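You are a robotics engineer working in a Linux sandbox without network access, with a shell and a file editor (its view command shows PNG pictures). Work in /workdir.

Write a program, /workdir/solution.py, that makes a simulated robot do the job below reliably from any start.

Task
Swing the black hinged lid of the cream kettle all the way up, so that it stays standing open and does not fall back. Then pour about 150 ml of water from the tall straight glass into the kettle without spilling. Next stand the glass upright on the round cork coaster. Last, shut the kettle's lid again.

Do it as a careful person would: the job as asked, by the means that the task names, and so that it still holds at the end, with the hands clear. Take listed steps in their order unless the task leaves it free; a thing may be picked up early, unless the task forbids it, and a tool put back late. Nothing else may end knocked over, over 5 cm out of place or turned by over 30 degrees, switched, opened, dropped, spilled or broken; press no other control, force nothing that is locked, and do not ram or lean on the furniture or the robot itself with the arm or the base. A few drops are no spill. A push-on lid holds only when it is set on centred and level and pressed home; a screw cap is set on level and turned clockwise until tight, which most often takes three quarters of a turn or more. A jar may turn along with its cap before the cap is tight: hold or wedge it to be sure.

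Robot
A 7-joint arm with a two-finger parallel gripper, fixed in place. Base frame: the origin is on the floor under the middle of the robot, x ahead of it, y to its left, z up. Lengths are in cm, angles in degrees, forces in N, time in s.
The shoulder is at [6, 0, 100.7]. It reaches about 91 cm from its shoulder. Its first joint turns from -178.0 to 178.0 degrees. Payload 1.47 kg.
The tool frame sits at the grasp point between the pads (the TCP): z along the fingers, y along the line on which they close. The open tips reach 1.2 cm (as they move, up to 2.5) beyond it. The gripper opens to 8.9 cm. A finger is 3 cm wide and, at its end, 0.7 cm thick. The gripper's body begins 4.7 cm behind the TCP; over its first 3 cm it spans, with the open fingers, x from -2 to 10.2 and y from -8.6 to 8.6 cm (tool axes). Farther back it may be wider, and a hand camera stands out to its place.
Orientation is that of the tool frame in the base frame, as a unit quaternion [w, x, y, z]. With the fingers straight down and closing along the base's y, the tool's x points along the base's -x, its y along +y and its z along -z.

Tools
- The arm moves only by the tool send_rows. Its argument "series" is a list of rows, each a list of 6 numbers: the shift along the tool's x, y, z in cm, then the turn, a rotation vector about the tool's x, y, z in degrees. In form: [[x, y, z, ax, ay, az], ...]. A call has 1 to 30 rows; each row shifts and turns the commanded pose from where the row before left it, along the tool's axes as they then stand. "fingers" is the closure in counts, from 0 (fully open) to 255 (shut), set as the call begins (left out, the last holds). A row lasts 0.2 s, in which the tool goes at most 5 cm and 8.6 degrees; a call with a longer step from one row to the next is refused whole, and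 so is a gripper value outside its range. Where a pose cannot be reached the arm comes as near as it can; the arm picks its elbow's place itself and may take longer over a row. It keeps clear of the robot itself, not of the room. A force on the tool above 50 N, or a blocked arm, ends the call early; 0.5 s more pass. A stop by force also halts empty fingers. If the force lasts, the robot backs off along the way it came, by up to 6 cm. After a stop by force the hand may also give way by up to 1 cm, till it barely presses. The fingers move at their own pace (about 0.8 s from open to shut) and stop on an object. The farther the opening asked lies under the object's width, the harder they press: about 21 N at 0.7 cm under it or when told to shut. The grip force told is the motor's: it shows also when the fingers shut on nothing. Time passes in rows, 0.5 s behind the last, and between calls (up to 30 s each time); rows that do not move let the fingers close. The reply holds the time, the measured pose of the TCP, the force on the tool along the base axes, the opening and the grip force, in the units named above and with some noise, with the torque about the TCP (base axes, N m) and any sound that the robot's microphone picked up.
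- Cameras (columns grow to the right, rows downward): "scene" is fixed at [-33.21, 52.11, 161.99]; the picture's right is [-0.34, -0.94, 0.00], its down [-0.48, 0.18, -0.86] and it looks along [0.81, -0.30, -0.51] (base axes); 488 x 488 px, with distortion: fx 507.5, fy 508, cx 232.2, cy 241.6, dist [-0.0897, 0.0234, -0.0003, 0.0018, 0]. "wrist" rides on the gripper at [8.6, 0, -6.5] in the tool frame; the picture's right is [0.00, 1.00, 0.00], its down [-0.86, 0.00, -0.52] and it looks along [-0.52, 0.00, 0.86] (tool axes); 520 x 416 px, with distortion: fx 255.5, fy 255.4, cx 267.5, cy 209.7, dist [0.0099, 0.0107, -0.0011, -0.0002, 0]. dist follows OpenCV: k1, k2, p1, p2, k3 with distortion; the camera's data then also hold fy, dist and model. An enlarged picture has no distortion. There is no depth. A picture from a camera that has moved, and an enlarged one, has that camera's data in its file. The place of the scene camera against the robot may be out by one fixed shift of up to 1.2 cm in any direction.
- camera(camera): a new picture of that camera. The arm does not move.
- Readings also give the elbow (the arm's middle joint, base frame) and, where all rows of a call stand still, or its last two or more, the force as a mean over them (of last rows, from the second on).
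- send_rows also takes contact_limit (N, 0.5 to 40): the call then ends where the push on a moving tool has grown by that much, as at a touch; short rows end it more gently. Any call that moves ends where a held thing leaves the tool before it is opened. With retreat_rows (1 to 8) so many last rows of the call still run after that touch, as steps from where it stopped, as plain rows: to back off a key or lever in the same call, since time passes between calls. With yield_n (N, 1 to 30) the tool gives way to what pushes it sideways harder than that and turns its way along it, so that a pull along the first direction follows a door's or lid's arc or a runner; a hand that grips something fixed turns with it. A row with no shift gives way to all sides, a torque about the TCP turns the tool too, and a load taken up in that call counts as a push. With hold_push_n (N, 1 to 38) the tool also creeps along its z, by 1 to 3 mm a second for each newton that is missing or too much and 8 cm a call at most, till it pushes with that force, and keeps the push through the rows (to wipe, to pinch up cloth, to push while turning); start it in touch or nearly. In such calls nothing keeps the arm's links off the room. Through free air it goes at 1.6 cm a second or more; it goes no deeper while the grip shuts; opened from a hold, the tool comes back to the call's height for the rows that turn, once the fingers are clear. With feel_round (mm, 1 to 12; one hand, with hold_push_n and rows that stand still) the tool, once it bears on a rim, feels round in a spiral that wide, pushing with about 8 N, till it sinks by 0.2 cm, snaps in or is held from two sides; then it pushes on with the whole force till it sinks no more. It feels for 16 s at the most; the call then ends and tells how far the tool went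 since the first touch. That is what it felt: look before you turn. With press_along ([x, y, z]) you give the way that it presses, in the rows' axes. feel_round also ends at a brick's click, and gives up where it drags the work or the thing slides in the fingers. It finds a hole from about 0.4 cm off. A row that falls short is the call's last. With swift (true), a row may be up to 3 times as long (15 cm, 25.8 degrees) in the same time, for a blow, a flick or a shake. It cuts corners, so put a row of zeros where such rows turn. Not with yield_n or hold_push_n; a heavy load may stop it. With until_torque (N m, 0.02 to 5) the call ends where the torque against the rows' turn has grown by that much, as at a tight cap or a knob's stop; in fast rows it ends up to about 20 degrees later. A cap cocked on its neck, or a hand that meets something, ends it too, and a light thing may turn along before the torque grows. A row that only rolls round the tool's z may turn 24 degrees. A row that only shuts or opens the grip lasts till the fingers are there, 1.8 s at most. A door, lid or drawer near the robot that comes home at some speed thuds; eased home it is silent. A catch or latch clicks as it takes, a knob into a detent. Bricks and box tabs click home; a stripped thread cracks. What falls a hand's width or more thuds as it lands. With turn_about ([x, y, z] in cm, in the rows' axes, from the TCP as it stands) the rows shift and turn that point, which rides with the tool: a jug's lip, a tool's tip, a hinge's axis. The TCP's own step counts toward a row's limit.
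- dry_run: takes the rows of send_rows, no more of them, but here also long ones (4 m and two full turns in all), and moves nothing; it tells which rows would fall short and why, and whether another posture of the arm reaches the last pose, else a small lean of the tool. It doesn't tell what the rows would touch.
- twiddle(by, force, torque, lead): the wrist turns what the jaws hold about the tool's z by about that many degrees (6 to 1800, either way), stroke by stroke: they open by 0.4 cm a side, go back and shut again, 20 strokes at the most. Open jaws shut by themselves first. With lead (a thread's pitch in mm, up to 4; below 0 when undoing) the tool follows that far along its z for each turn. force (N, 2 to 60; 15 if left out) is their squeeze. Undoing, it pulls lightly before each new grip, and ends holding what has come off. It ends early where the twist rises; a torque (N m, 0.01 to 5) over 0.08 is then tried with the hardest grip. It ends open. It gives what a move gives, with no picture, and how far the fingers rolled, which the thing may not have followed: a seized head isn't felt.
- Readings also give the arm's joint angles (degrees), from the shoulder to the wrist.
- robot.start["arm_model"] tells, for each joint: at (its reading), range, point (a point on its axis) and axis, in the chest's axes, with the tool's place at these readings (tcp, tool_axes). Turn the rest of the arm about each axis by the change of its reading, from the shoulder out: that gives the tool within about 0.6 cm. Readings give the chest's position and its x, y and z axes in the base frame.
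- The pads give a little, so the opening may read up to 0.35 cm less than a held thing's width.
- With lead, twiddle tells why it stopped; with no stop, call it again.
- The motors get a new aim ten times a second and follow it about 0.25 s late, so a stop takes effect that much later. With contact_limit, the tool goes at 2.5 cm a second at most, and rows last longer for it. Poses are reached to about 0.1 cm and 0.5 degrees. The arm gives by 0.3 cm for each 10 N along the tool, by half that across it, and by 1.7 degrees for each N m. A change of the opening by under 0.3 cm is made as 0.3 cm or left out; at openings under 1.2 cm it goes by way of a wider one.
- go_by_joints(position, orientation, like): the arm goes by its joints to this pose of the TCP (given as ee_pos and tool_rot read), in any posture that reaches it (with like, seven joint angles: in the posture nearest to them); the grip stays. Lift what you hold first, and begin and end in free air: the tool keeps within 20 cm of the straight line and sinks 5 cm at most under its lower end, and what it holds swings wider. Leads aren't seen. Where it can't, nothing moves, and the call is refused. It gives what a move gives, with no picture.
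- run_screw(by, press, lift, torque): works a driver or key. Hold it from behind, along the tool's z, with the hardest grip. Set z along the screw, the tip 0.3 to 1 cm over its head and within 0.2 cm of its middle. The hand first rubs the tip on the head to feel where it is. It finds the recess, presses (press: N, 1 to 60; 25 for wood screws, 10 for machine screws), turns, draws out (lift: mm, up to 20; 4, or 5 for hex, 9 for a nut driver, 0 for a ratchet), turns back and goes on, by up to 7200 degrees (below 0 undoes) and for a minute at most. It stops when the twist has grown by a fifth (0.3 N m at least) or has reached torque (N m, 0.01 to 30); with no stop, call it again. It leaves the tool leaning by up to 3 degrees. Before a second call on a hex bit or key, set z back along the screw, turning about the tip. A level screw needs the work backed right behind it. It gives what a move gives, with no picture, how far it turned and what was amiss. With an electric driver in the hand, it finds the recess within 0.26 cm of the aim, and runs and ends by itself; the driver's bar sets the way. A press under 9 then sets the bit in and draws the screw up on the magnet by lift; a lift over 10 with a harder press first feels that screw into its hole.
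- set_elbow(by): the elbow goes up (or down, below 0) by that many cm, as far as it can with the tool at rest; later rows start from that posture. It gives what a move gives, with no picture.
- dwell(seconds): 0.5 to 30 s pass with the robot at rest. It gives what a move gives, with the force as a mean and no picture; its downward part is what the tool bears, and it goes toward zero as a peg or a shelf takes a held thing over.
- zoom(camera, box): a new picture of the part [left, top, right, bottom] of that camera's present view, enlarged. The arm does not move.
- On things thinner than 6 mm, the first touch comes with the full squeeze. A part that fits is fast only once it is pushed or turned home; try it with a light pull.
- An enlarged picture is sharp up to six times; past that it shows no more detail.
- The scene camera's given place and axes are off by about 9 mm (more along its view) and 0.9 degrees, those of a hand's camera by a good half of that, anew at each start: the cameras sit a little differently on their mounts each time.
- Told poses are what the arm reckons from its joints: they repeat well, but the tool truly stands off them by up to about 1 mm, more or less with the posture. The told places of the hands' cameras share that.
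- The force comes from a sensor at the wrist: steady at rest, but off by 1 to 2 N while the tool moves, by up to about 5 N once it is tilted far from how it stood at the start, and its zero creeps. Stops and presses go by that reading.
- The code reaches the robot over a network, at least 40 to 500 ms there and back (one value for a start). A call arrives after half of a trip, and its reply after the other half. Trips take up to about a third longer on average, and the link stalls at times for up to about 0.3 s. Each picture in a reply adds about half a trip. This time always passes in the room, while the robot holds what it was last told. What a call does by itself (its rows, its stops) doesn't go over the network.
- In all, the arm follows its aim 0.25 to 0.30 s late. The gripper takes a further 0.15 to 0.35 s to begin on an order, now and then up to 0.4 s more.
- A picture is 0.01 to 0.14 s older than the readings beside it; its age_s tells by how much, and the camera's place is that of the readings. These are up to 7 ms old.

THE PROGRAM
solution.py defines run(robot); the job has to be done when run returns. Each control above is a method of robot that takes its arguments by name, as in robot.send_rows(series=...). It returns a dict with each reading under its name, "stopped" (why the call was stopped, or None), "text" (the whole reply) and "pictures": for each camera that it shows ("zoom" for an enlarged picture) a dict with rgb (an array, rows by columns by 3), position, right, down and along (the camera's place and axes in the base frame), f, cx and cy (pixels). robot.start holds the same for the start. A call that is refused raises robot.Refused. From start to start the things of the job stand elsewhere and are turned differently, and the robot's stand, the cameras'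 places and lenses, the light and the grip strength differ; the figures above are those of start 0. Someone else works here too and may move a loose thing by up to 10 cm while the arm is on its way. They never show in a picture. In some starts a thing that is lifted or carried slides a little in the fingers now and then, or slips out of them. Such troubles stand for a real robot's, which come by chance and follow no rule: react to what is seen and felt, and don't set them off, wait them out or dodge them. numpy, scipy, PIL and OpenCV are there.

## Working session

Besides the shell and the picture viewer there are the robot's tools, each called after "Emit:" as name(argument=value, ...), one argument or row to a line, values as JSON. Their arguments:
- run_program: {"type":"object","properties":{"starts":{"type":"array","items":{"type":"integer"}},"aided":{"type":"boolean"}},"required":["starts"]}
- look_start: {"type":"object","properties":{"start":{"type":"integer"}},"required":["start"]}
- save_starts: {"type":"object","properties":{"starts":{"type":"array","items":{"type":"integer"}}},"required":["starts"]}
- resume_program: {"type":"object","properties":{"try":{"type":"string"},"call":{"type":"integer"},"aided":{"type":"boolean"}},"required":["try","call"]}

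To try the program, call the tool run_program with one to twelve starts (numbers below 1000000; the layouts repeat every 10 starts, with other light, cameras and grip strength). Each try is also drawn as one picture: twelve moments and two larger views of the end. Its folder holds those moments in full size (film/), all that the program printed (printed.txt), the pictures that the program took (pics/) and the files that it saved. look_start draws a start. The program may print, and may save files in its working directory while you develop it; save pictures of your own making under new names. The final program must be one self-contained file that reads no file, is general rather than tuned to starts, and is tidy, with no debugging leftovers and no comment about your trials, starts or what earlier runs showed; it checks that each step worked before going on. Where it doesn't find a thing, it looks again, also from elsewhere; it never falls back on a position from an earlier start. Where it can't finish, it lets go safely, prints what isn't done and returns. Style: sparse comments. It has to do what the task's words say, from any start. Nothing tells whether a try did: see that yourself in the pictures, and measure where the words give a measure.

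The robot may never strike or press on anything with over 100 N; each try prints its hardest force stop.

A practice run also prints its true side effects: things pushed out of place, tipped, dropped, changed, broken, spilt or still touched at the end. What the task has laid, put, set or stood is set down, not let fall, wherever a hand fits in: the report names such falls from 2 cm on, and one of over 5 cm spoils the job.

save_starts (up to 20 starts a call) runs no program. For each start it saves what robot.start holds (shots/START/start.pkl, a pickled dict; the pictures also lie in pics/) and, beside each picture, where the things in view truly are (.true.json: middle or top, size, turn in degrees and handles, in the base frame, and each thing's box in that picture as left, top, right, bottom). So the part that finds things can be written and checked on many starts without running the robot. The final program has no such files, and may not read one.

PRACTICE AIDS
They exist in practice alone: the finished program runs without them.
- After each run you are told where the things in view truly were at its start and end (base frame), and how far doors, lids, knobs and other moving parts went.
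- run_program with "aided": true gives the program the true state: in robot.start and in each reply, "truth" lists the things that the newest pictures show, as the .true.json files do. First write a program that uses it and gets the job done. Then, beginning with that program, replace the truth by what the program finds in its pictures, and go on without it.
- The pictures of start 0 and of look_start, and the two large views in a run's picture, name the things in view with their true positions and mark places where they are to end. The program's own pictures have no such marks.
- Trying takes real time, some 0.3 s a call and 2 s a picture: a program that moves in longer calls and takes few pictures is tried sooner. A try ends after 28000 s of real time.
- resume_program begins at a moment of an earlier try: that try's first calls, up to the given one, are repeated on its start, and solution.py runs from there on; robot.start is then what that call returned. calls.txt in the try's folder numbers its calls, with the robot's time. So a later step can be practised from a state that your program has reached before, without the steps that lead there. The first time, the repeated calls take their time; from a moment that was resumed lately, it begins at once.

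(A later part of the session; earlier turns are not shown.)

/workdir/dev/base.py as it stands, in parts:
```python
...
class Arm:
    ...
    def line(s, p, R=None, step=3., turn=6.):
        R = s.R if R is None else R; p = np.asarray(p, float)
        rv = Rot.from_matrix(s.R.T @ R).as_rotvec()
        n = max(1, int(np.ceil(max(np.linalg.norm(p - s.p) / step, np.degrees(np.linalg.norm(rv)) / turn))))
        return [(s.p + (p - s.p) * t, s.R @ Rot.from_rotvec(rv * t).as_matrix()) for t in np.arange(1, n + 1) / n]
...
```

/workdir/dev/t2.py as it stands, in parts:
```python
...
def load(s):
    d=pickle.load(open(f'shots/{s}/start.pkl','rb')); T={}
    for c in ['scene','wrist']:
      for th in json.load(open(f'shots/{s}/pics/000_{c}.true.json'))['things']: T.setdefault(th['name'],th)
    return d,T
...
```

View /workdir/pics/a.png

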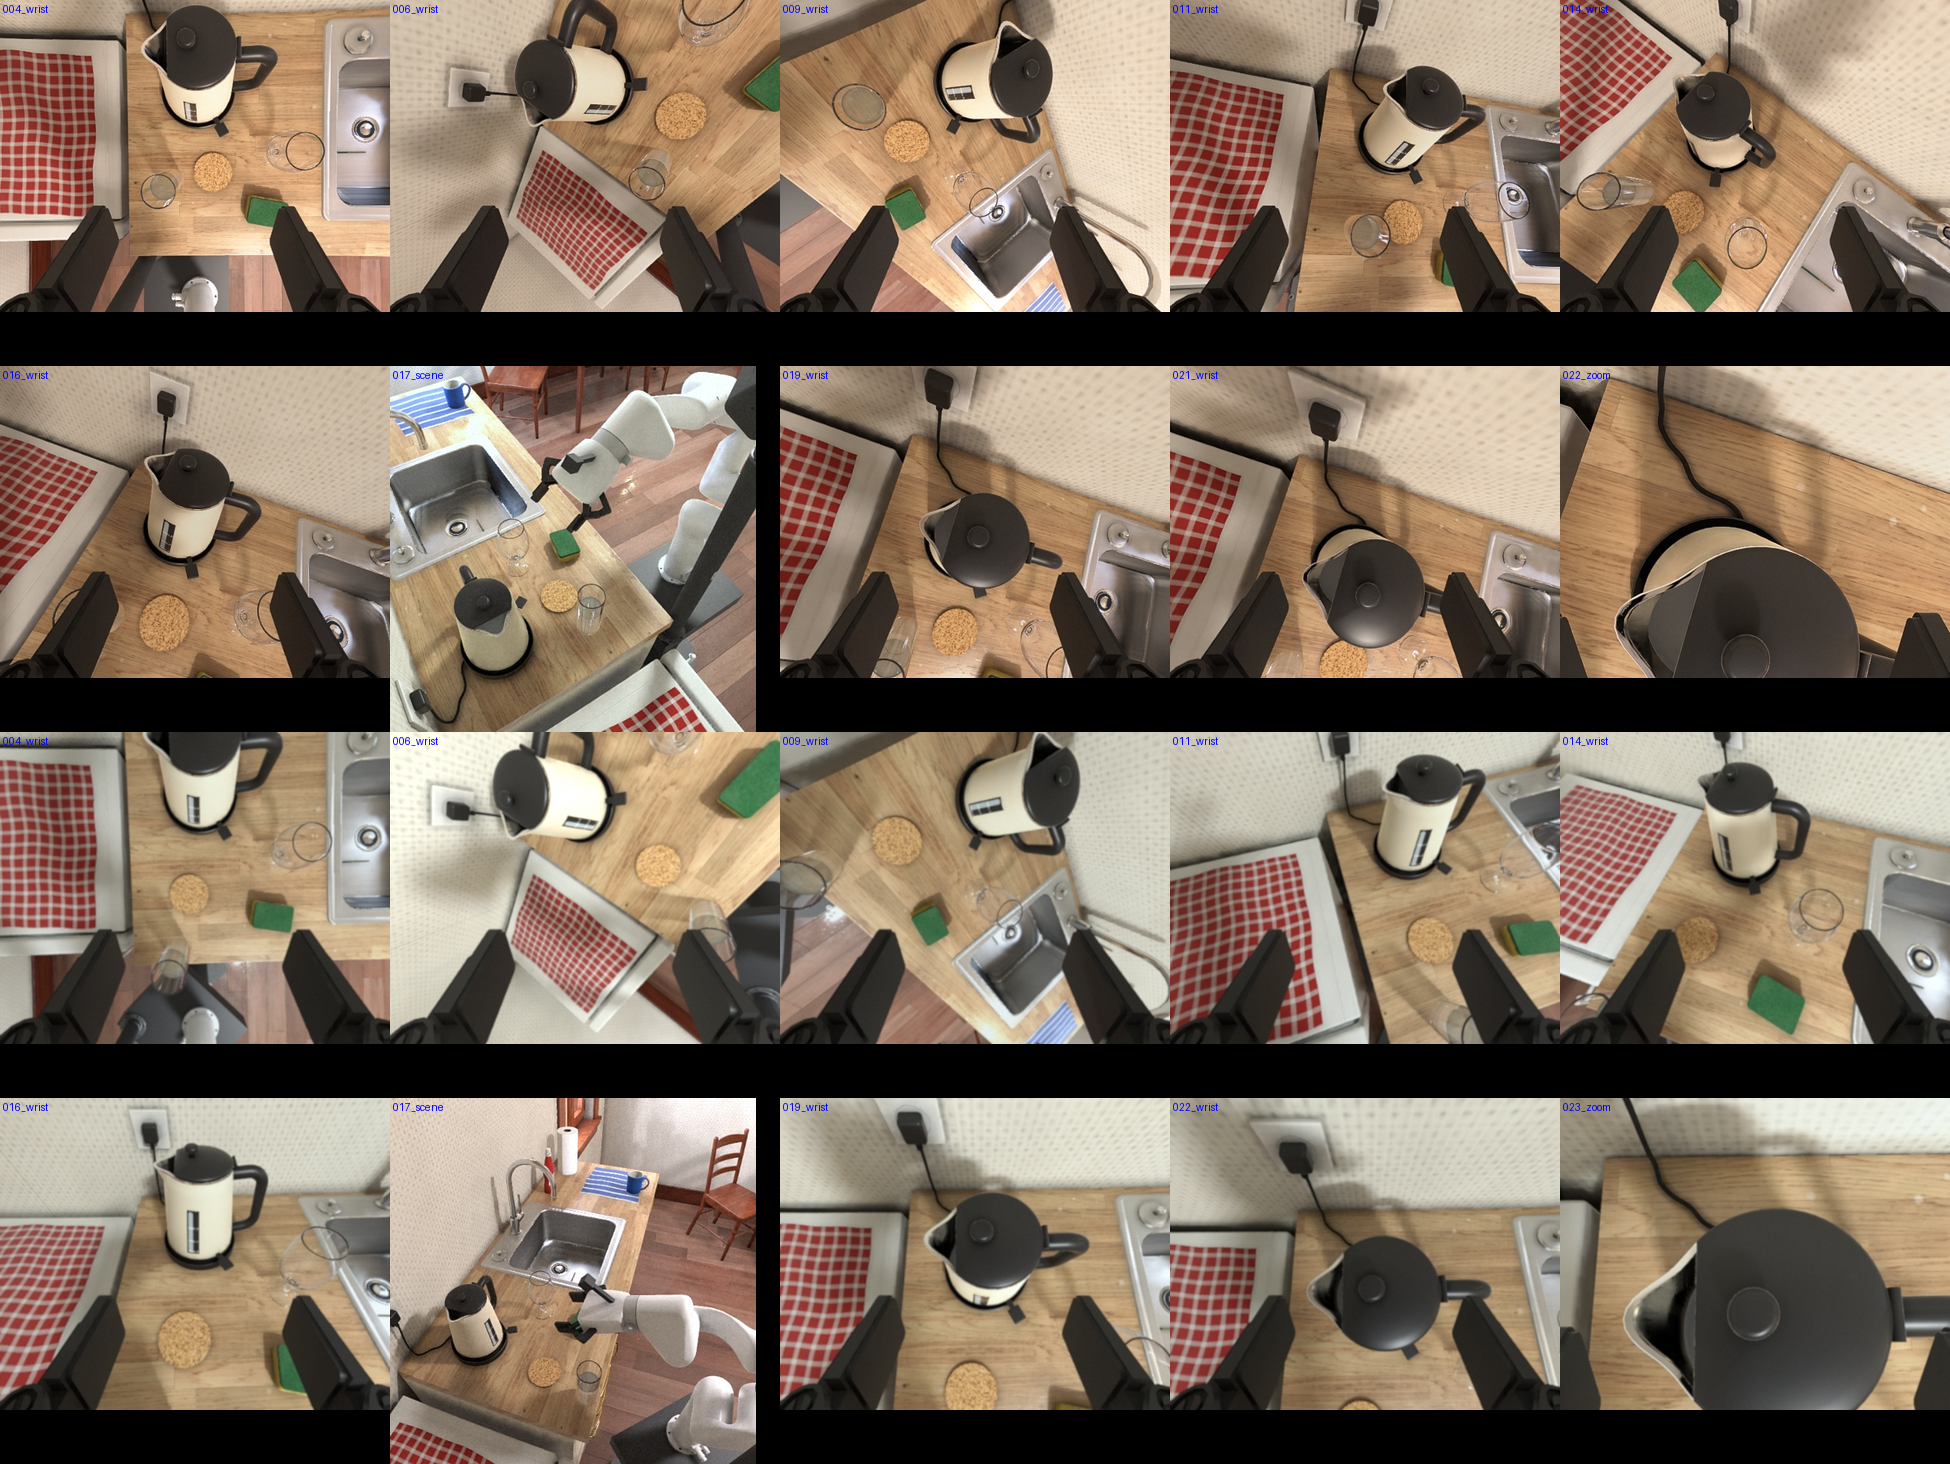

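View /workdir/runs/008_start4/film.png

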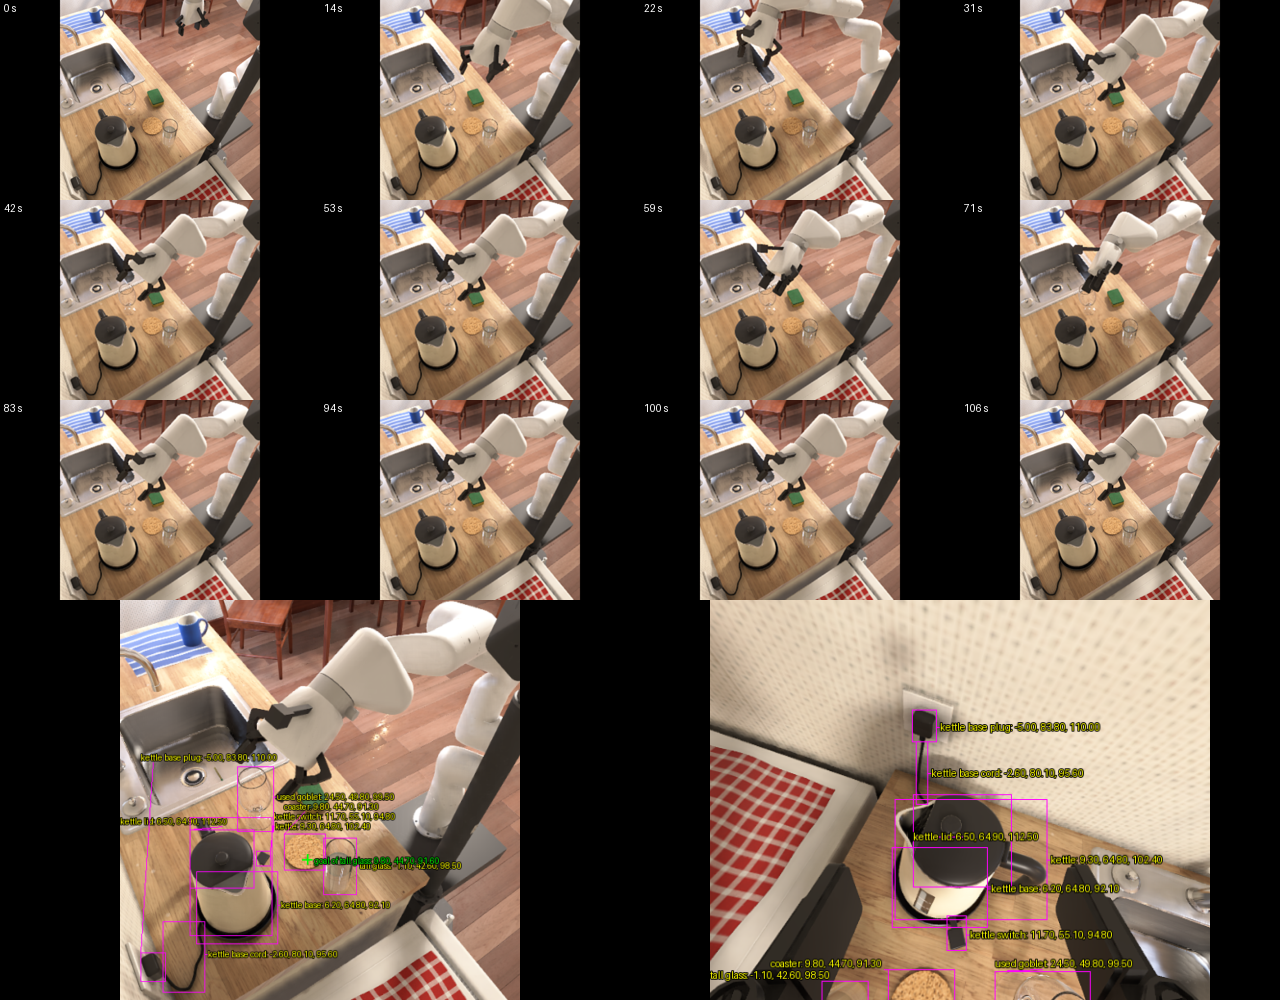

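```bash
cd /workdir; cat > dev/vis.py <<'EOF'
import numpy as np, cv2
from scipy.optimize import least_squares, minimize
from scipy.spatial.transform import Rotation as Rot

UP = np.array([0., 0., 1.])
CAM_AT = np.array([8.6, 0., -6.5])
CAM_AXES = np.array([[0, -.857, -.516], [1, 0, 0], [0, -.516, .857]])


def turn(rotvec):
    return cv2.Rodrigues(np.asarray(rotvec, float))[0]


def blur(img, sigma):
    return cv2.GaussianBlur(img, (0, 0), sigma)


def circle(radius, n):
    a = np.arange(n) * 2 * np.pi / n
    return radius * np.column_stack([np.cos(a), np.sin(a), np.zeros(n)])


class View:
    """One picture with its camera model; mount is the camera's error (shift, turn) in its own axes."""

    def __init__(self, pic, mount=np.zeros(6), opening=None):
        self.rgb = np.asarray(pic['rgb'], np.float32)
        self.grey = self.rgb.mean(2)
        self.f = np.array([pic['f'], pic.get('fy', pic['f'])], float)
        self.c = np.array([pic['cx'], pic['cy']], float) - 0.5
        self.dist = np.array(pic.get('dist', np.zeros(5)), float)
        u, _, vt = np.linalg.svd(np.column_stack([pic['right'], pic['down'], pic['along']]))
        self.told = np.array(pic['position'], float), u @ vt
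        self.correct(np.zeros(6))
        self.free = np.ones(self.grey.shape, np.float32)
        if opening is not None:
            self.mask_fingers(opening)
        self.correct(mount)

    def correct(self, mount):
        pos, axes = self.told
        self.pos, self.axes = pos + axes @ mount[:3], axes @ turn(np.radians(mount[3:]))

    def mask_fingers(self, opening):
        gap, tip = opening / 2 - .6, 3.2 - 1.3 * (opening / 8.9) ** 2
        for side in (-1, 1):
            tool = np.array([[x, side * y, z] for x in (-2., 2.1)
                             for y, z in ((gap, tip), (gap + 2, tip), (gap - .5, -5), (gap + 6, -5))])
            uv = self.project(self.pos + (tool - CAM_AT) @ CAM_AXES @ self.axes.T)
            cv2.fillConvexPoly(self.free, cv2.convexHull(uv.astype(np.int32)), 0)

    def project(self, points):
        cam = (points - self.pos) @ self.axes
        xy = np.clip(cam[..., :2] / np.maximum(cam[..., 2:], 1e-3), -2, 2)
        x, y = xy[..., 0], xy[..., 1]
        k1, k2, p1, p2, k3 = self.dist
        r2 = x * x + y * y
        k = 1 + r2 * (k1 + r2 * (k2 + r2 * k3))
        bent = np.stack([x * k + 2 * p1 * x * y + p2 * (r2 + 2 * x * x),
                         y * k + 2 * p2 * x * y + p1 * (r2 + 2 * y * y)], -1)
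        return np.where(cam[..., 2:] > 1e-3, bent * self.f + self.c, -1e3)

    def sample(self, img, points):
        """The picture's values at 3D points, and where these are in sight."""
        uv = self.project(points).astype(np.float32)
        flat = uv.reshape(-1, uv.shape[-2], 2)
        values = cv2.remap(img, flat, None, cv2.INTER_LINEAR, borderMode=cv2.BORDER_REPLICATE)
        seen = cv2.remap(self.free, flat, None, cv2.INTER_LINEAR) > .99
        return values.reshape(uv.shape[:-1] + img.shape[2:]), seen.reshape(uv.shape[:-1])


def grid(centre, half, step):
    s = np.arange(-half, half + step / 2, step)
    x, y = np.meshgrid(s, s)
    return centre + np.stack([x, y, 0 * x], -1)


def grain(view, plane):
    """Fine texture of a picture laid onto a level plane."""
    img, seen = view.sample(np.log(blur(view.grey, .6) + 10), plane)
    return np.clip(blur(img, 1) - blur(img, 5), -.08, .08), seen


def match_grain(a, b, reach, half=14):
    """Places (column, row) that show the same texture in two top views, each with a 2x2 weight."""
    found = []
    edge = half + reach
    whole = cv2.erode((a[1] & b[1]).astype(np.uint8), np.ones((2 * half + 9,) * 2, np.uint8))
    for y in range(edge, len(whole) - edge, half):
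        for x in range(edge, len(whole) - edge, half):
            if not whole[y, x]:
                continue
            fit = cv2.matchTemplate(b[0][y - edge:y + edge + 1, x - edge:x + edge + 1],
                                    a[0][y - half:y + half + 1, x - half:x + half + 1], cv2.TM_CCOEFF_NORMED)
            _, best, _, (i, j) = cv2.minMaxLoc(fit)
            if best < .6 or not (0 < i < 2 * reach and 0 < j < 2 * reach):
                continue
            n = fit[j - 1:j + 2, i - 1:i + 2].astype(float)
            xy = (n[0, 2] + n[2, 0] - n[0, 0] - n[2, 2]) / 4
            bend = np.array([[2 * best - n[1, 0] - n[1, 2], xy], [xy, 2 * best - n[0, 1] - n[2, 1]]])
            if np.linalg.eigvalsh(bend)[0] > .01:
                peak = np.linalg.solve(bend, [(n[1, 2] - n[1, 0]) / 2, (n[2, 1] - n[0, 1]) / 2])
                weight = np.linalg.cholesky(bend / (1.05 - best)).T
                found.append(([x, y], np.array([x + i - reach, y + j - reach]) + peak, weight))
    return found


def calibrate(views, centre, step=.18):
    """The hand camera's mount error and the worktop's height, such that all views agree on its grain."""
    x = np.r_[np.zeros(6), centre[2]]
    prior, spread = x.copy(), np.array([.4, .4, .4, .5, .5, .5, 1.])
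    for reach, scales in ((14, (4, 1.5)), (6, (1.5, .6)), (3, (.5,))):
        plane = grid(np.r_[centre[:2], x[6]], 30, step)
        tops = [grain(v, plane) for v in views]
        pairs = []
        for i, a in enumerate(views):
            for j, b in enumerate(views[:i]):
                found = match_grain(tops[i], tops[j], reach)
                if len(found) > 3:
                    pa, pb, weight = map(np.array, zip(*found))
                    rays = [(plane[0, 0] + step * np.c_[p, np.zeros(len(p))] - v.pos) @ v.axes for p, v in ((pa, a), (pb, b))]
                    pairs.append((a, b, rays, weight))
        if not pairs:
            return x[:6], x[6], 0

        def misfit(x):
            for v in views:
                v.correct(x[:6])
            out = []
            for a, b, rays, weight in pairs:
                hits = []
                for v, ray in zip((a, b), rays):
                    ray = ray @ v.axes.T
                    hits.append(v.pos[:2] + ray[:, :2] * (x[6] - v.pos[2]) / ray[:, 2:])
                out.append(np.einsum('nij,nj->ni', weight, hits[0] - hits[1]) / step)
            return np.concatenate(out)

        for scale in scales:
            for _ in range(4):
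                trust = 1 / (1 + (misfit(x) ** 2).sum(1, keepdims=True) / scale ** 2)
                x = least_squares(lambda x: np.r_[(misfit(x) * trust).ravel(), (x - prior) / spread], x, max_nfev=3).x
        agree = int((np.linalg.norm(misfit(x), axis=1) < .5).sum())
    return x[:6], x[6], agree
EOF
cat > dev/data.py <<'EOF'
import json, glob, pickle, numpy as np
from PIL import Image
def pic(f):
    p=json.load(open(f[:-4]+'.json')); p['rgb']=np.array(Image.open(f).convert('RGB')); return p
def pics(run, kind): return [pic(f) for f in sorted(glob.glob(f'{run}/pics/*_{kind}.png'))]
def truth(s):
    T={}
    for c in ['scene','wrist']:
        for th in json.load(open(f'shots/{s%10}/pics/000_{c}.true.json'))['things']: T.setdefault(th['name'],th)
    lid=T['kettle lid']; a=np.radians(T['kettle']['yaw']); ex=np.array([np.cos(a),np.sin(a),0]); ey=np.array([-ex[1],ex[0],0])
    c=np.array(lid['centre'])
    return dict(c=c,ex=ex,ey=ey,yaw=T['kettle']['yaw'],glass=np.array(T['tall glass']['centre']),coaster=np.array(T['coaster']['top']),goblet=c+18*ex-15.1*ey,knob=np.array(lid['handles'][0]),pivot=np.array(lid['pivot']))
np.set_printoptions(precision=2, suppress=True, linewidth=200)
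EOF
cat > dev/t3.py <<'EOF'
import sys,time; sys.path.insert(0,'dev')
from vis import *; from data import *
M={}
for s in range(10):
    T=truth(s); P=pics(f'runs/008_start{s}','wrist')[1:]
    ctr=T['c']-T['ey']*17; ctr[2]=91
    for sel in ([0,1,2,3,4,5,6,7],[0,1,2,5],[0,3,4,6]):
        V=[View(P[i],opening=8.9) for i in sel]; t=time.time()
        m,z,n=calibrate(V,ctr); print(s,m,round(z,2),n,round(time.time()-t,1))
        M.setdefault(s,(m,z))
pickle.dump(M,open('dev/mounts008.pkl','wb'))
EOF
python3 dev/t3.py
```

```text
0 [-0.14  0.1  -0.13  0.07 -0.2   0.06] 91.02 733 3.6
0 [-0.16  0.09 -0.11  0.05 -0.15 -0.02] 91.11 319 1.1
0 [-0.09  0.07 -0.08  0.06 -0.28  0.1 ] 90.93 144 0.8
1 [-0.21  0.09 -0.71  0.34 -0.33 -0.48] 90.98 1014 3.9
1 [-0.23 -0.02 -0.17  0.34 -0.31 -0.47] 91.56 381 1.1
1 [-0.21 -0.   -0.75  0.22 -0.37 -0.46] 91.02 217 1.0
2 [ 0.59  0.47  0.13  0.31  0.5  -0.5 ] 91.04 802 3.3
2 [ 0.58  0.45  0.23  0.36  0.64 -0.82] 91.01 349 1.0
2 [ 0.5   0.14  0.1   0.    0.53 -0.47] 91.17 164 0.9
3 [-0.19 -0.41 -0.66 -0.45  0.33 -0.16] 91.03 672 3.5
3 [-0.13 -0.47 -0.23 -0.46  0.16  0.16] 91.54 277 0.9
3 [-0.22 -0.13 -0.54 -0.11  0.25 -0.04] 90.95 127 0.9
4 [ 0.36 -0.41  0.26 -0.23 -0.03 -0.2 ] 91.02 769 3.9
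4 [ 0.35 -0.43  0.25 -0.28 -0.01 -0.23] 91.19 328 1.1
4 [ 0.35 -0.46  0.32 -0.11  0.02 -0.39] 91.16 195 1.0
5 [-0.64  0.3  -0.02 -0.3   0.16  0.19] 91.01 764 3.4
5 [-0.63  0.21  0.02 -0.38  0.14  0.23] 91.1 294 1.0
5 [-0.55  0.34  0.03 -0.19  0.05  0.17] 91.02 152 0.8
6 [-0.01  0.42  0.25  0.06 -0.23 -0.24] 91.12 920 3.9
6 [ 0.06  0.41  0.25  0.04 -0.36 -0.1 ] 91.15 443 1.1
6 [-0.01  0.16  0.24 -0.02 -0.3  -0.21] 91.16 191 0.9
7 [ 0.23  0.06  0.54  0.03 -0.27  0.12] 91.0 600 3.3
7 [ 0.14  0.14  0.16  0.09 -0.11 -0.02] 90.4 288 1.1
7 [ 0.2  -0.05  0.45 -0.03 -0.25  0.07] 91.16 115 0.8
8 [-0.22  0.15  0.63 -0.32  0.11 -0.09] 90.98 1078 3.9
8 [-0.15  0.16  0.32 -0.36 -0.02  0.01] 90.66 460 1.2
8 [-0.23  0.18  0.65 -0.27  0.15 -0.1 ] 90.96 211 0.9
9 [ 0.39  0.   -0.82 -0.37 -0.07  0.16] 90.81 829 3.5
9 [ 0.25 -0.12 -0.28 -0.4   0.2  -0.14] 91.44 343 1.1
9 [ 0.42  0.1  -0.82 -0.32 -0.02  0.08] 90.8 165 0.8
```

```bash
cd /workdir
cat > dev/t4.py <<'EOF'
import sys,time; sys.path.insert(0,'dev')
from vis import *; from data import *
M=pickle.load(open('dev/mounts008.pkl','rb'))
def plane(o,a,b,ra,rb,step):
    u=np.arange(ra[0],ra[1],step); v=np.arange(rb[1],rb[0],-step); U,Vv=np.meshgrid(u,v)
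    return o+U[...,None]*a+Vv[...,None]*b
def draw(v,o,a,b,ra,rb,step,gamma=.6):
    im=v.sample(v.rgb,plane(o,a,b,ra,rb,step))[0]; im=(255*(im/255)**gamma).astype(np.uint8).copy()
    for x in range(int(np.ceil(ra[0])),int(ra[1])+1):
        for y in range(int(np.ceil(rb[0])),int(rb[1])+1):
            cv2.circle(im,(int(round((x-ra[0])/step)),int(round((rb[1]-y)/step))),2 if x%5==0 and y%5==0 else 1,(255,0,0) if x%5==0 or y%5==0 else (0,160,255),-1)
    return im
if __name__=='__main__':
    rows=[]
    s=0; T=truth(s); m=M[s][0]
    P=pics('runs/008_start0','wrist')[1:]; Z=pics('runs/008_start0','zoom'); Q=pics('runs/004_start0','wrist')[1:]; QZ=pics('runs/004_start0','zoom')
    c=T['c']
    a=draw(View(P[7],m),c,T['ex'],T['ey'],(-10,14),(-8,8),.03)
    b=draw(View(Q[3],m),c,T['ex'],UP,(-10,14),(-12,4),.03)
    d=draw(View(QZ[1],m),c,T['ex'],UP,(-10,14),(-12,4),.03)
    e=draw(View(P[5],m),c,T['ex'],T['ey'],(-10,14),(-8,8),.03)
    Image.fromarray(np.vstack([np.hstack([a,e]),np.hstack([b,d])])).save('pics/a.png')
EOF
python3 dev/t4.py
```

```text
(no output)
```

View /workdir/pics/a.png

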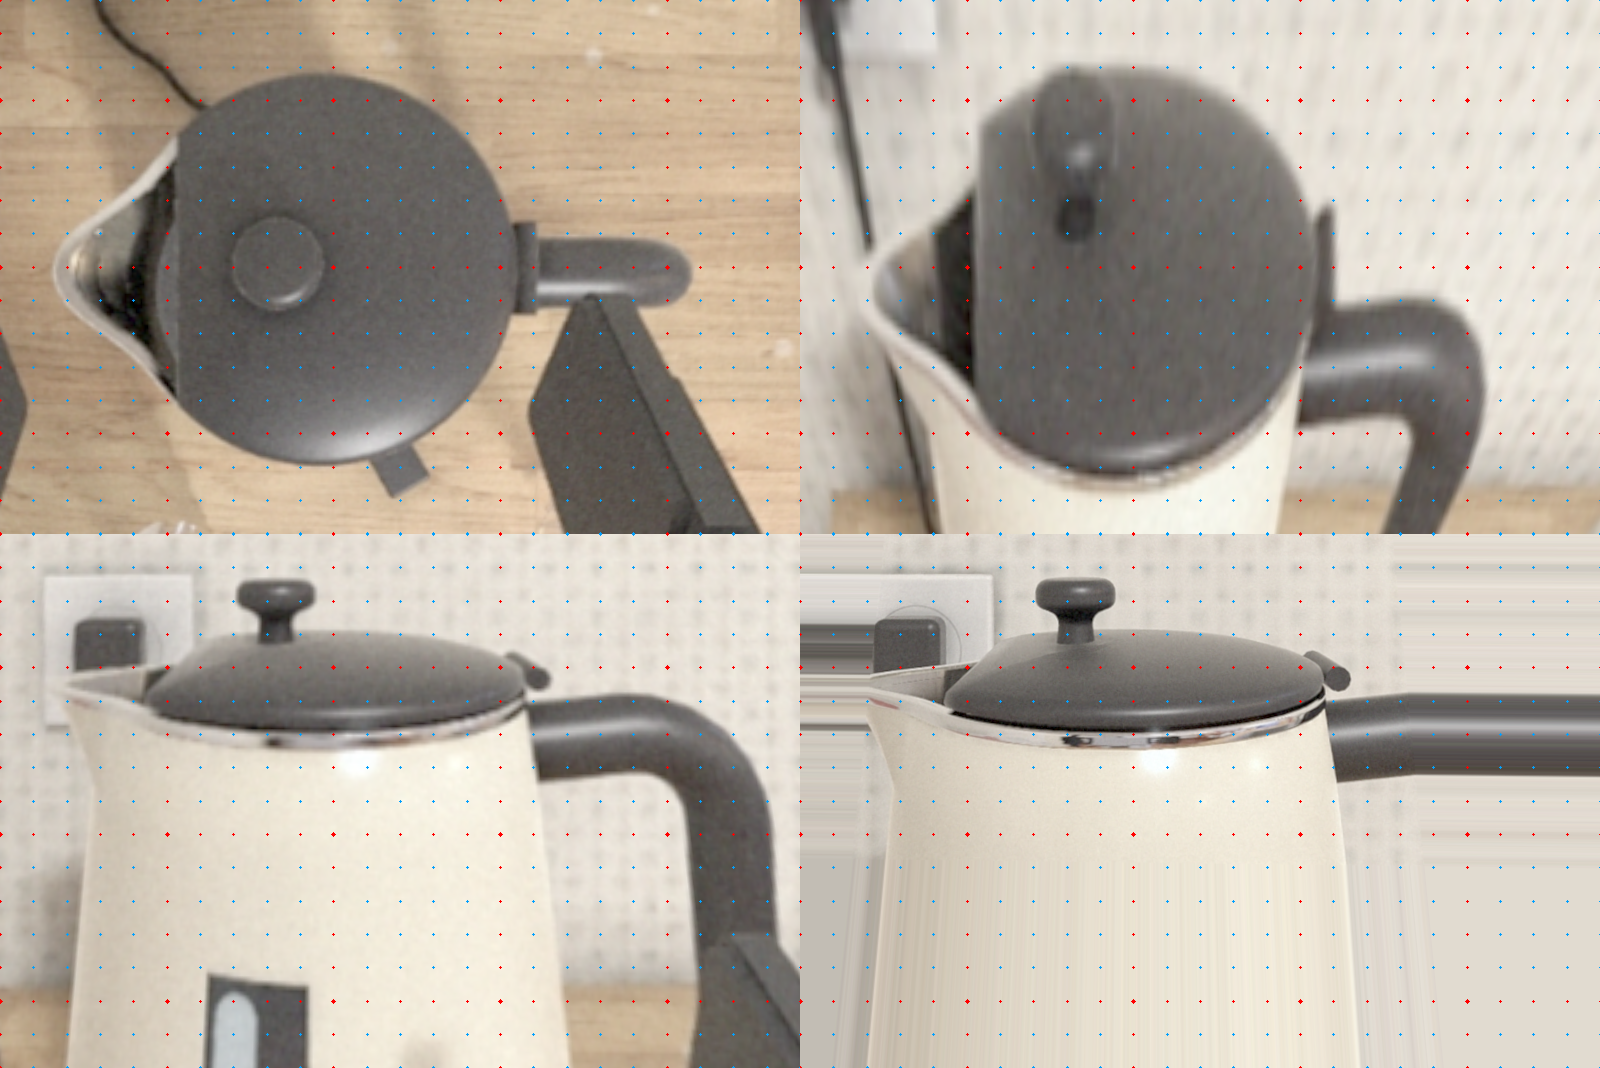

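```bash
cd /workdir
cat > dev/t5.py <<'EOF'
import sys; sys.path.insert(0,'dev')
from t4 import *
rows=[]
for s in (0,3,8,9):
    T=truth(s); m=M[s][0]; P=pics(f'runs/008_start{s}','wrist')[1:]; S=pics(f'runs/008_start{s}','scene')
    row=[]
    def cut(v,o):
        im=v.sample(v.rgb,plane(o,T['ex'],T['ey'],(-7,7),(-7,7),.07))[0].astype(np.uint8)
        for k in range(-7,8): cv2.line(im,(int((k+7)/.07),0),(int((k+7)/.07),6 if k%5 else 12),(0,0,255))
        return im
    for o,idx in ((T['coaster'],(0,1,2)),(T['glass']+UP*7.5,(0,1,2)),(np.r_[T['goblet'][:2],108],(0,2))):
        for i in idx: row.append(cut(View(P[i],m),o))
    row.append(cut(View(S[0]),T['coaster']))
    rows.append(np.hstack(row))
Image.fromarray(np.vstack(rows)).save('pics/a.png')
EOF
python3 dev/t5.py
```

```text
(no output)
```

View /workdir/pics/a.png

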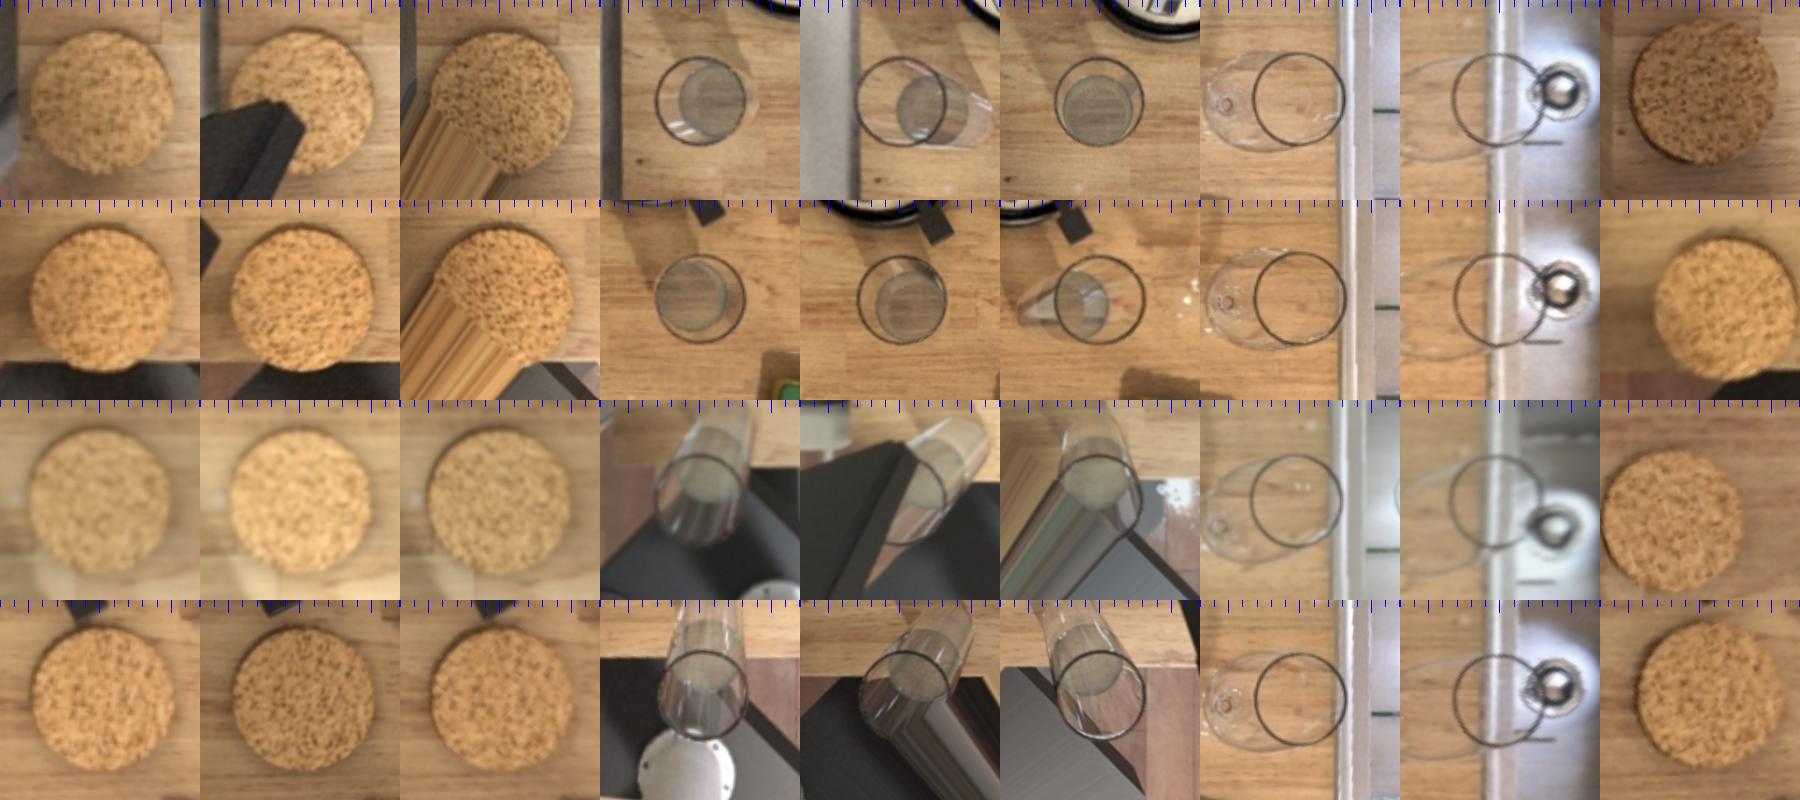

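```bash
cd /workdir; cat >> dev/vis.py <<'EOF'


def peaks(score, count, apart):
    """The highest places of a map as (score, row, column), at least apart cells from each other."""
    score, out = score.astype(np.float32), []
    for _ in range(count):
        _, best, _, (i, j) = cv2.minMaxLoc(score)
        out.append((best, j, i))
        cv2.circle(score, (i, j), apart, -1e3, -1)
    return out


def kettle_guesses(view, centre, top):
    """Places where a dark disc at lid height stands free on a light body."""
    plane = grid(np.r_[centre[:2], top + LID_Z], 85, 1.)
    light = np.log(blur(view.grey, 1) + 10)
    towards = (view.pos - plane) * [1, 1, 0]
    towards /= np.linalg.norm(towards, axis=2, keepdims=True) + 1e-6
    across = np.cross(UP, towards)
    lid = [view.sample(light, plane + d) for d in np.r_[circle(1.8, 4), circle(3.9, 10)]]
    around = [view.sample(light, plane + d)[0] for d in circle(8.2, 14)]
    body = [view.sample(light, plane + (6 + .075 * drop) * (np.cos(a) * towards + np.sin(a) * across) - drop * UP)[0]
            for a in (-.7, -.25, .25, .7) for drop in (3, 7, 11, 15)]
    dark = np.quantile([v for v, _ in lid], .8, axis=0)
    score = np.minimum(np.quantile(around, .3, axis=0) - dark, .6) + np.quantile(body, .3, axis=0) - dark
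    score[np.mean([s for _, s in lid], axis=0) < .9] = 0
    return [(s, plane[j, i] - LID_Z * UP) for s, j, i in peaks(blur(score.astype(np.float32), .7), 3, 10) if s > .8]


def kettle_outline(view, foot, yaw):
    """Points on the edges of lid and handle, each with its outward direction."""
    axes = turn(UP * np.radians(yaw))
    out = circle(1, 60)[np.r_[4:22, 39:57]] @ axes.T
    points, normals = [foot + LID_Z * UP + LID_R * out], [out]
    mid = foot + HANDLE @ axes.T
    side = np.cross(np.gradient(mid, axis=0), mid - view.pos)
    side /= np.linalg.norm(side, axis=1, keepdims=True)
    for s in (-side, side):
        points.append(mid + HANDLE_R * s)
        normals.append(s)
    return np.concatenate(points), np.concatenate(normals)


def step_edges(view, img, points, normals, reach):
    """How far along each normal the picture rises most steeply, and how clear that step is (0 to 1)."""
    s = np.linspace(-reach - .3, reach + .3, int(2 * reach / .04) + 16)
    values, seen = view.sample(img, points[:, None] + s[:, None] * normals[:, None])
    slope = np.gradient(cv2.GaussianBlur(values, (15, 1), 2), axis=1)[:, 7:-7]
    k = slope.argmax(1) + 7
    rows = np.arange(len(k))
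    inner, outer = values[rows, k - 7], values[rows, k + 7]
    clear = np.clip((outer - inner) / (outer + inner + 20) * 5, 0, 1)
    return s[k], clear * seen.all(1) * (k > 7) * (k < len(s) - 8), seen.all(1)


def fit_kettle(views, foot, yaw=None):
    """The kettle's foot point and the direction of its handle, with the share of its outline that fits."""
    if yaw is None:
        def handle_contrast(a):
            total = 0
            for v in views:
                p, n = (part[36:] for part in kettle_outline(v, foot, a))
                (inner, outer), seen = v.sample(np.log(v.grey + 10), np.array([p - HANDLE_R * n, p + .9 * n]))
                total += (np.clip(outer - inner, -.5, .5) * seen.all(0)).sum()
            return total
        yaw = max(range(0, 360, 3), key=handle_contrast)
    x = np.array([foot[0], foot[1], yaw, 0.])
    for reach in (1.6, 1.6, .9, .5, .4):
        found = []
        for v in views:
            p, n = kettle_outline(v, np.r_[x[:2], foot[2]], x[2])
            s, clear, seen = step_edges(v, v.grey, p, n, reach)
            found.append((p + s[:, None] * n, n, clear, seen))

        def misfit(x):
            return np.concatenate([((kettle_outline(v, np.r_[x[:2], foot[2]], x[2])[0] - p) * n).sum(1) + x[3]
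                                   for v, (p, n, _, _) in zip(views, found)])

        clear, seen = (np.concatenate([f[k] for f in found]) for k in (2, 3))
        x = least_squares(lambda x: np.r_[misfit(x) * clear, x[3]], x, loss='cauchy', f_scale=reach / 5).x
    good = (np.abs(misfit(x)) < .2) & (clear > .3)
    return np.r_[x[:2], foot[2]], x[2], good.sum() / max(seen.sum(), 45)


def ring_map(view, plane, radius, step):
    """For each place of a level plane: how well a thin dark ring lies round it, and how much of it is in sight."""
    img, seen = view.sample(np.log(view.grey + 10), plane)
    img = blur(img, .7)
    gap = max(.3, 2.4 * np.linalg.norm(view.pos - plane[len(plane) // 2, len(plane) // 2]) / view.f[0]) / step

    def moved(a, d):
        return cv2.warpAffine(a, np.float32([[1, 0, -d[0]], [0, 1, -d[1]]]), a.shape[::-1])

    seen = cv2.erode(seen.astype(np.float32), np.ones((7, 7)))
    total, sight = np.zeros_like(img), np.zeros_like(img)
    for d in circle(1, 48)[:24]:
        dip = np.clip(np.minimum(moved(img, d * gap), moved(img, -d * gap)) - img, -.04, .16) / .16 * seen
        for end in (-d, d):
            total += moved(dip, end * radius / step) / 48
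            sight += moved(seen, end * radius / step) / 48
    return total, sight


def find_rings(views, centre, z, radius, half, count=1, step=.12):
    """Glass rims at height z as (score, middle); a score of 1 is a clear ring in every view."""
    plane = grid(np.r_[centre[:2], z], half + radius + 1, step)
    maps = [ring_map(v, plane, radius, step) for v in views]
    score = sum(m[0] for m in maps) / np.maximum(sum(m[1] for m in maps), min(.45 * len(views) + .35, 1.7))
    return [(s, plane[j, i]) for s, j, i in peaks(score, count, int(5 / step))]


def cork_map(view, plane, step):
    """For each place of the worktop: how much a disc round it looks like cork, and how much of it is in sight."""
    rgb, seen = view.sample(view.rgb, plane)
    log = np.log(rgb + 10)
    warm = blur(log[..., 0] - log[..., 2], 1.5)
    red = blur(log[..., 0] - log[..., 1], 1.5)
    woody = (warm > .25) & (red > .2 * warm) & (red < .65 * warm) & seen
    fine = blur(log[..., 1], .15 / step) - blur(log[..., 1], .45 / step)
    gy, gx = np.gradient(fine)
    xx, yy, xy = (blur(a, .5 / step) for a in (gx * gx, gy * gy, gx * gy))
    speckle = np.sqrt(np.maximum((xx + yy) / 2 - np.hypot((xx - yy) / 2, xy), 1e-9))
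    usual = np.median(speckle[woody]) if woody.any() else 1.
    cork = np.clip(np.log(speckle / usual) - .15, 0, .6) / .6 * woody

    def disc(a, radius):
        kernel = cv2.getStructuringElement(cv2.MORPH_ELLIPSE, (2 * round(radius / step) + 1,) * 2)
        return cv2.filter2D(a.astype(np.float32), -1, kernel.astype(np.float32), borderType=cv2.BORDER_CONSTANT) / kernel.sum()

    return disc(cork, COASTER_R), disc(seen, COASTER_R)


def find_coaster(views, centre, top, half, step=.15):
    plane = grid(np.r_[centre[:2], top + COASTER_H], half + COASTER_R + 2, step)
    maps = [cork_map(v, plane, step) for v in views]
    score = sum(m[0] for m in maps) / np.maximum(sum(m[1] for m in maps), min(.4 * len(views) + .45, 1.7))
    return [(s, plane[j, i]) for s, j, i in peaks(score, 2, int(8 / step))]
EOF
python3 - <<'EOF'
s=open('/workdir/dev/vis.py').read()
s=s.replace('''

def turn(''','''LID_Z, LID_R = 21.3, 5.9
HANDLE = np.array([[7.4, 0, 19.45], [8.1, 0, 19.5], [8.8, 0, 19.5], [9.6, 0, 19.4], [10.4, 0, 19.], [11.1, 0, 18.4],
                   [11.6, 0, 17.5], [11.9, 0, 16.3], [12., 0, 15.], [12.05, 0, 13.5], [12.1, 0, 12.]]) + [.3, 0, 0]
HANDLE_R = 1.17
COASTER_R, COASTER_H = 5., .6


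def turn(''',1)
open('/workdir/dev/vis.py','w').write(s)
EOF
cat > dev/t6.py <<'EOF'
import sys,time; sys.path.insert(0,'dev')
from vis import *; from data import *
M=pickle.load(open('dev/mounts008.pkl','rb'))
for s in range(20):
    T=truth(s); d=pickle.load(open(f'shots/{s}/start.pkl','rb')); v=View(d['pictures']['scene']); O=T['c']-.37*T['ex']
    print(s,[(round(a,2),round(float(np.linalg.norm((p-O)[:2])),1)) for a,p in kettle_guesses(v,np.array([25,15,0.]),91)],end=' | ')
    v=View(d['pictures']['wrist'],opening=8.9)
    print([(round(a,2),round(float(np.linalg.norm((p-O)[:2])),1)) for a,p in kettle_guesses(v,np.array([25,15,0.]),91)])
for s in range(10):
    T=truth(s); m,top=M[s]; V=[View(p,m,8.9) for p in pics(f'runs/008_start{s}','wrist')[1:]]; O=T['c']-.37*T['ex']
    loc=lambda p,o: np.array([(p-o)@T['ex'],(p-o)@T['ey']])
    g=kettle_guesses(V[3],np.array([25,15,0.]),top)
    t=time.time(); f,y,q=fit_kettle(V[:5],g[0][1]); print(s,'K',loc(f,O),round((y-T['yaw']+180)%360-180,2),round(q,2),end=' ')
    f,y,q=fit_kettle(V[6:],f,y); print(loc(f,O),round((y-T['yaw']+180)%360-180,2),round(q,2),end=' ')
    ctr=O-T['ey']*22
    print('G',*[f"{a:.2f} {loc(p,T['glass'])}" for a,p in find_rings(V[:6],ctr,top+14.9,3.05,28,2)],end=' ')
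    print('W',*[f"{a:.2f} {loc(p,T['goblet'])}" for a,p in find_rings(V[:6],ctr,top+16.9,3.15,28,2)],end=' ')
    print('C',*[f"{a:.2f} {loc(p,T['coaster'])}" for a,p in find_coaster(V[:6],ctr,top,28)],round(time.time()-t,1))
EOF
python3 dev/t6.py
```

```text
0 [(1.75, 46.9), (1.36, 2.4), (1.24, 118.7)] | [(1.4, 1.2)]
1 [(1.59, 1.3), (1.22, 106.0), (1.2, 42.7)] | []
2 [(1.57, 101.0), (1.55, 1.9), (0.91, 51.6)] | []
3 [(1.6, 1.1), (1.28, 37.5), (1.11, 112.7)] | [(1.39, 2.0)]
4 [(1.31, 3.0), (0.9, 85.7), (0.88, 104.7)] | []
5 [(1.41, 0.7)] | []
6 [(1.42, 1.3), (1.3, 82.9)] | []
7 [(1.88, 1.5)] | [(1.41, 0.8)]
8 [(1.47, 2.4)] | []
9 [(1.4, 0.9), (0.95, 41.5)] | []
10 [(1.3, 3.7), (1.03, 62.5), (0.83, 37.1)] | []
11 [(1.44, 1.6), (0.85, 41.1)] | []
12 [(1.47, 0.8), (0.93, 40.6)] | [(1.64, 0.3)]
13 [(1.86, 2.1)] | []
14 [(1.45, 1.3), (1.0, 77.7), (0.86, 94.6)] | []
15 [(1.86, 2.1), (0.84, 66.0)] | [(0.83, 3.1)]
16 [(1.58, 1.3), (1.06, 37.5), (0.89, 35.2)] | []
17 [(1.45, 2.0), (0.85, 31.0)] | []
18 [(1.43, 1.5), (0.81, 43.7)] | []
19 [(1.92, 2.6), (1.05, 79.3)] | []
0 K [-0.08 -0.04] 0.64 0.79 [-0.04 -0.06] 0.36 0.81 G 0.81 [-0.04 -0.08] 0.10 [ -7.26 -11.53] W 0.85 [-0.04  0.07] 0.18 [-32.79 -13.  ] C 0.99 [-0.16 -0.01] 0.46 [-1.85 16.54] 2.6
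1 K [0.09 0.13] 0.63 0.69 [0.12 0.06] -0.02 0.83 G 0.75 [0.05 0.05] 0.07 [ -6.65 -25.32] W 0.80 [0.04 0.16] 0.09 [-16.59 -30.56] C 0.99 [-0.48 -0.12] 0.57 [23.28 23.01] 2.4
2 K [ 0.06 -0.03] 0.37 0.77 [ 0.09 -0.1 ] -0.06 0.84 G 0.74 [0.1  0.07] 0.07 [30.34  6.43] W 0.70 [-0.02 -0.05] 0.09 [-28.46  -6.29] C 0.97 [-0.37  0.25] 0.56 [ 7.58 -0.2 ] 2.3
3 K [0.08 0.01] 0.33 0.82 [ 0.13 -0.01] 0.13 0.81 G 0.71 [ 0.05 -0.01] 0.10 [-11.57 -14.01] W 0.74 [0.04 0.16] 0.10 [-26.35 -16.22] C 0.99 [-0.12  0.03] 0.65 [12.08 28.56] 2.3
4 K [ 0.04 -0.01] -0.18 0.89 [ 0.08 -0.11] 0.26 0.86 G 0.82 [0.02 0.05] 0.15 [26.18  7.25] W 0.92 [-0.12  0.07] 0.09 [-18.24 -24.29] C 1.00 [-0.12  0.25] 0.60 [17.73  5.95] 2.3
5 K [0.06 0.06] 0.35 0.78 [0.1  0.03] 0.05 0.82 G 0.82 [0.05 0.16] 0.10 [26.78  6.52] W 0.83 [-0.04  0.07] 0.08 [-24.65  -6.38] C 1.00 [0.02 0.31] 0.56 [ 7.44 -2.66] 2.2
6 K [-0.06  0.22] 1.14 0.77 [0.01 0.04] 0.2 0.82 G 0.62 [ 0.07 -0.02] 0.10 [34.6   2.27] W 0.73 [-0.13  0.16] 0.09 [-16.42 -30.39] C 1.00 [0.2  0.06] 0.66 [ 6.77 17.24] 2.3
7 K [-0.04  0.03] 0.71 0.71 [-0.05 -0.14] 0.03 0.84 G 0.63 [ 0.07 -0.14] 0.11 [35.28  7.76] W 0.74 [-0.13 -0.01] 0.13 [-33.56 -12.91] C 0.98 [-0.44  0.06] 0.61 [-23.46  -4.71] 2.2
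8 K [-0.12 -0.05] 0.94 0.75 [-0.05 -0.09] 0.12 0.83 G 0.40 [-0.1   0.03] 0.05 [-9.44  3.94] W 0.51 [-0.13 -0.01] 0.15 [-24.82 -22.5 ] C 1.00 [-0.41 -0.12] 0.48 [22.29 10.07] 2.3
9 K [0.31 0.15] 0.29 0.75 [0.24 0.06] 0.0 0.81 G 0.51 [0.1 0.2] 0.09 [-13.73  -5.48] W 0.71 [0.21 0.16] 0.26 [-21.51 -21.23] C 1.00 [-0.09  0.13] 0.61 [7.76 1.83] 2.1
```

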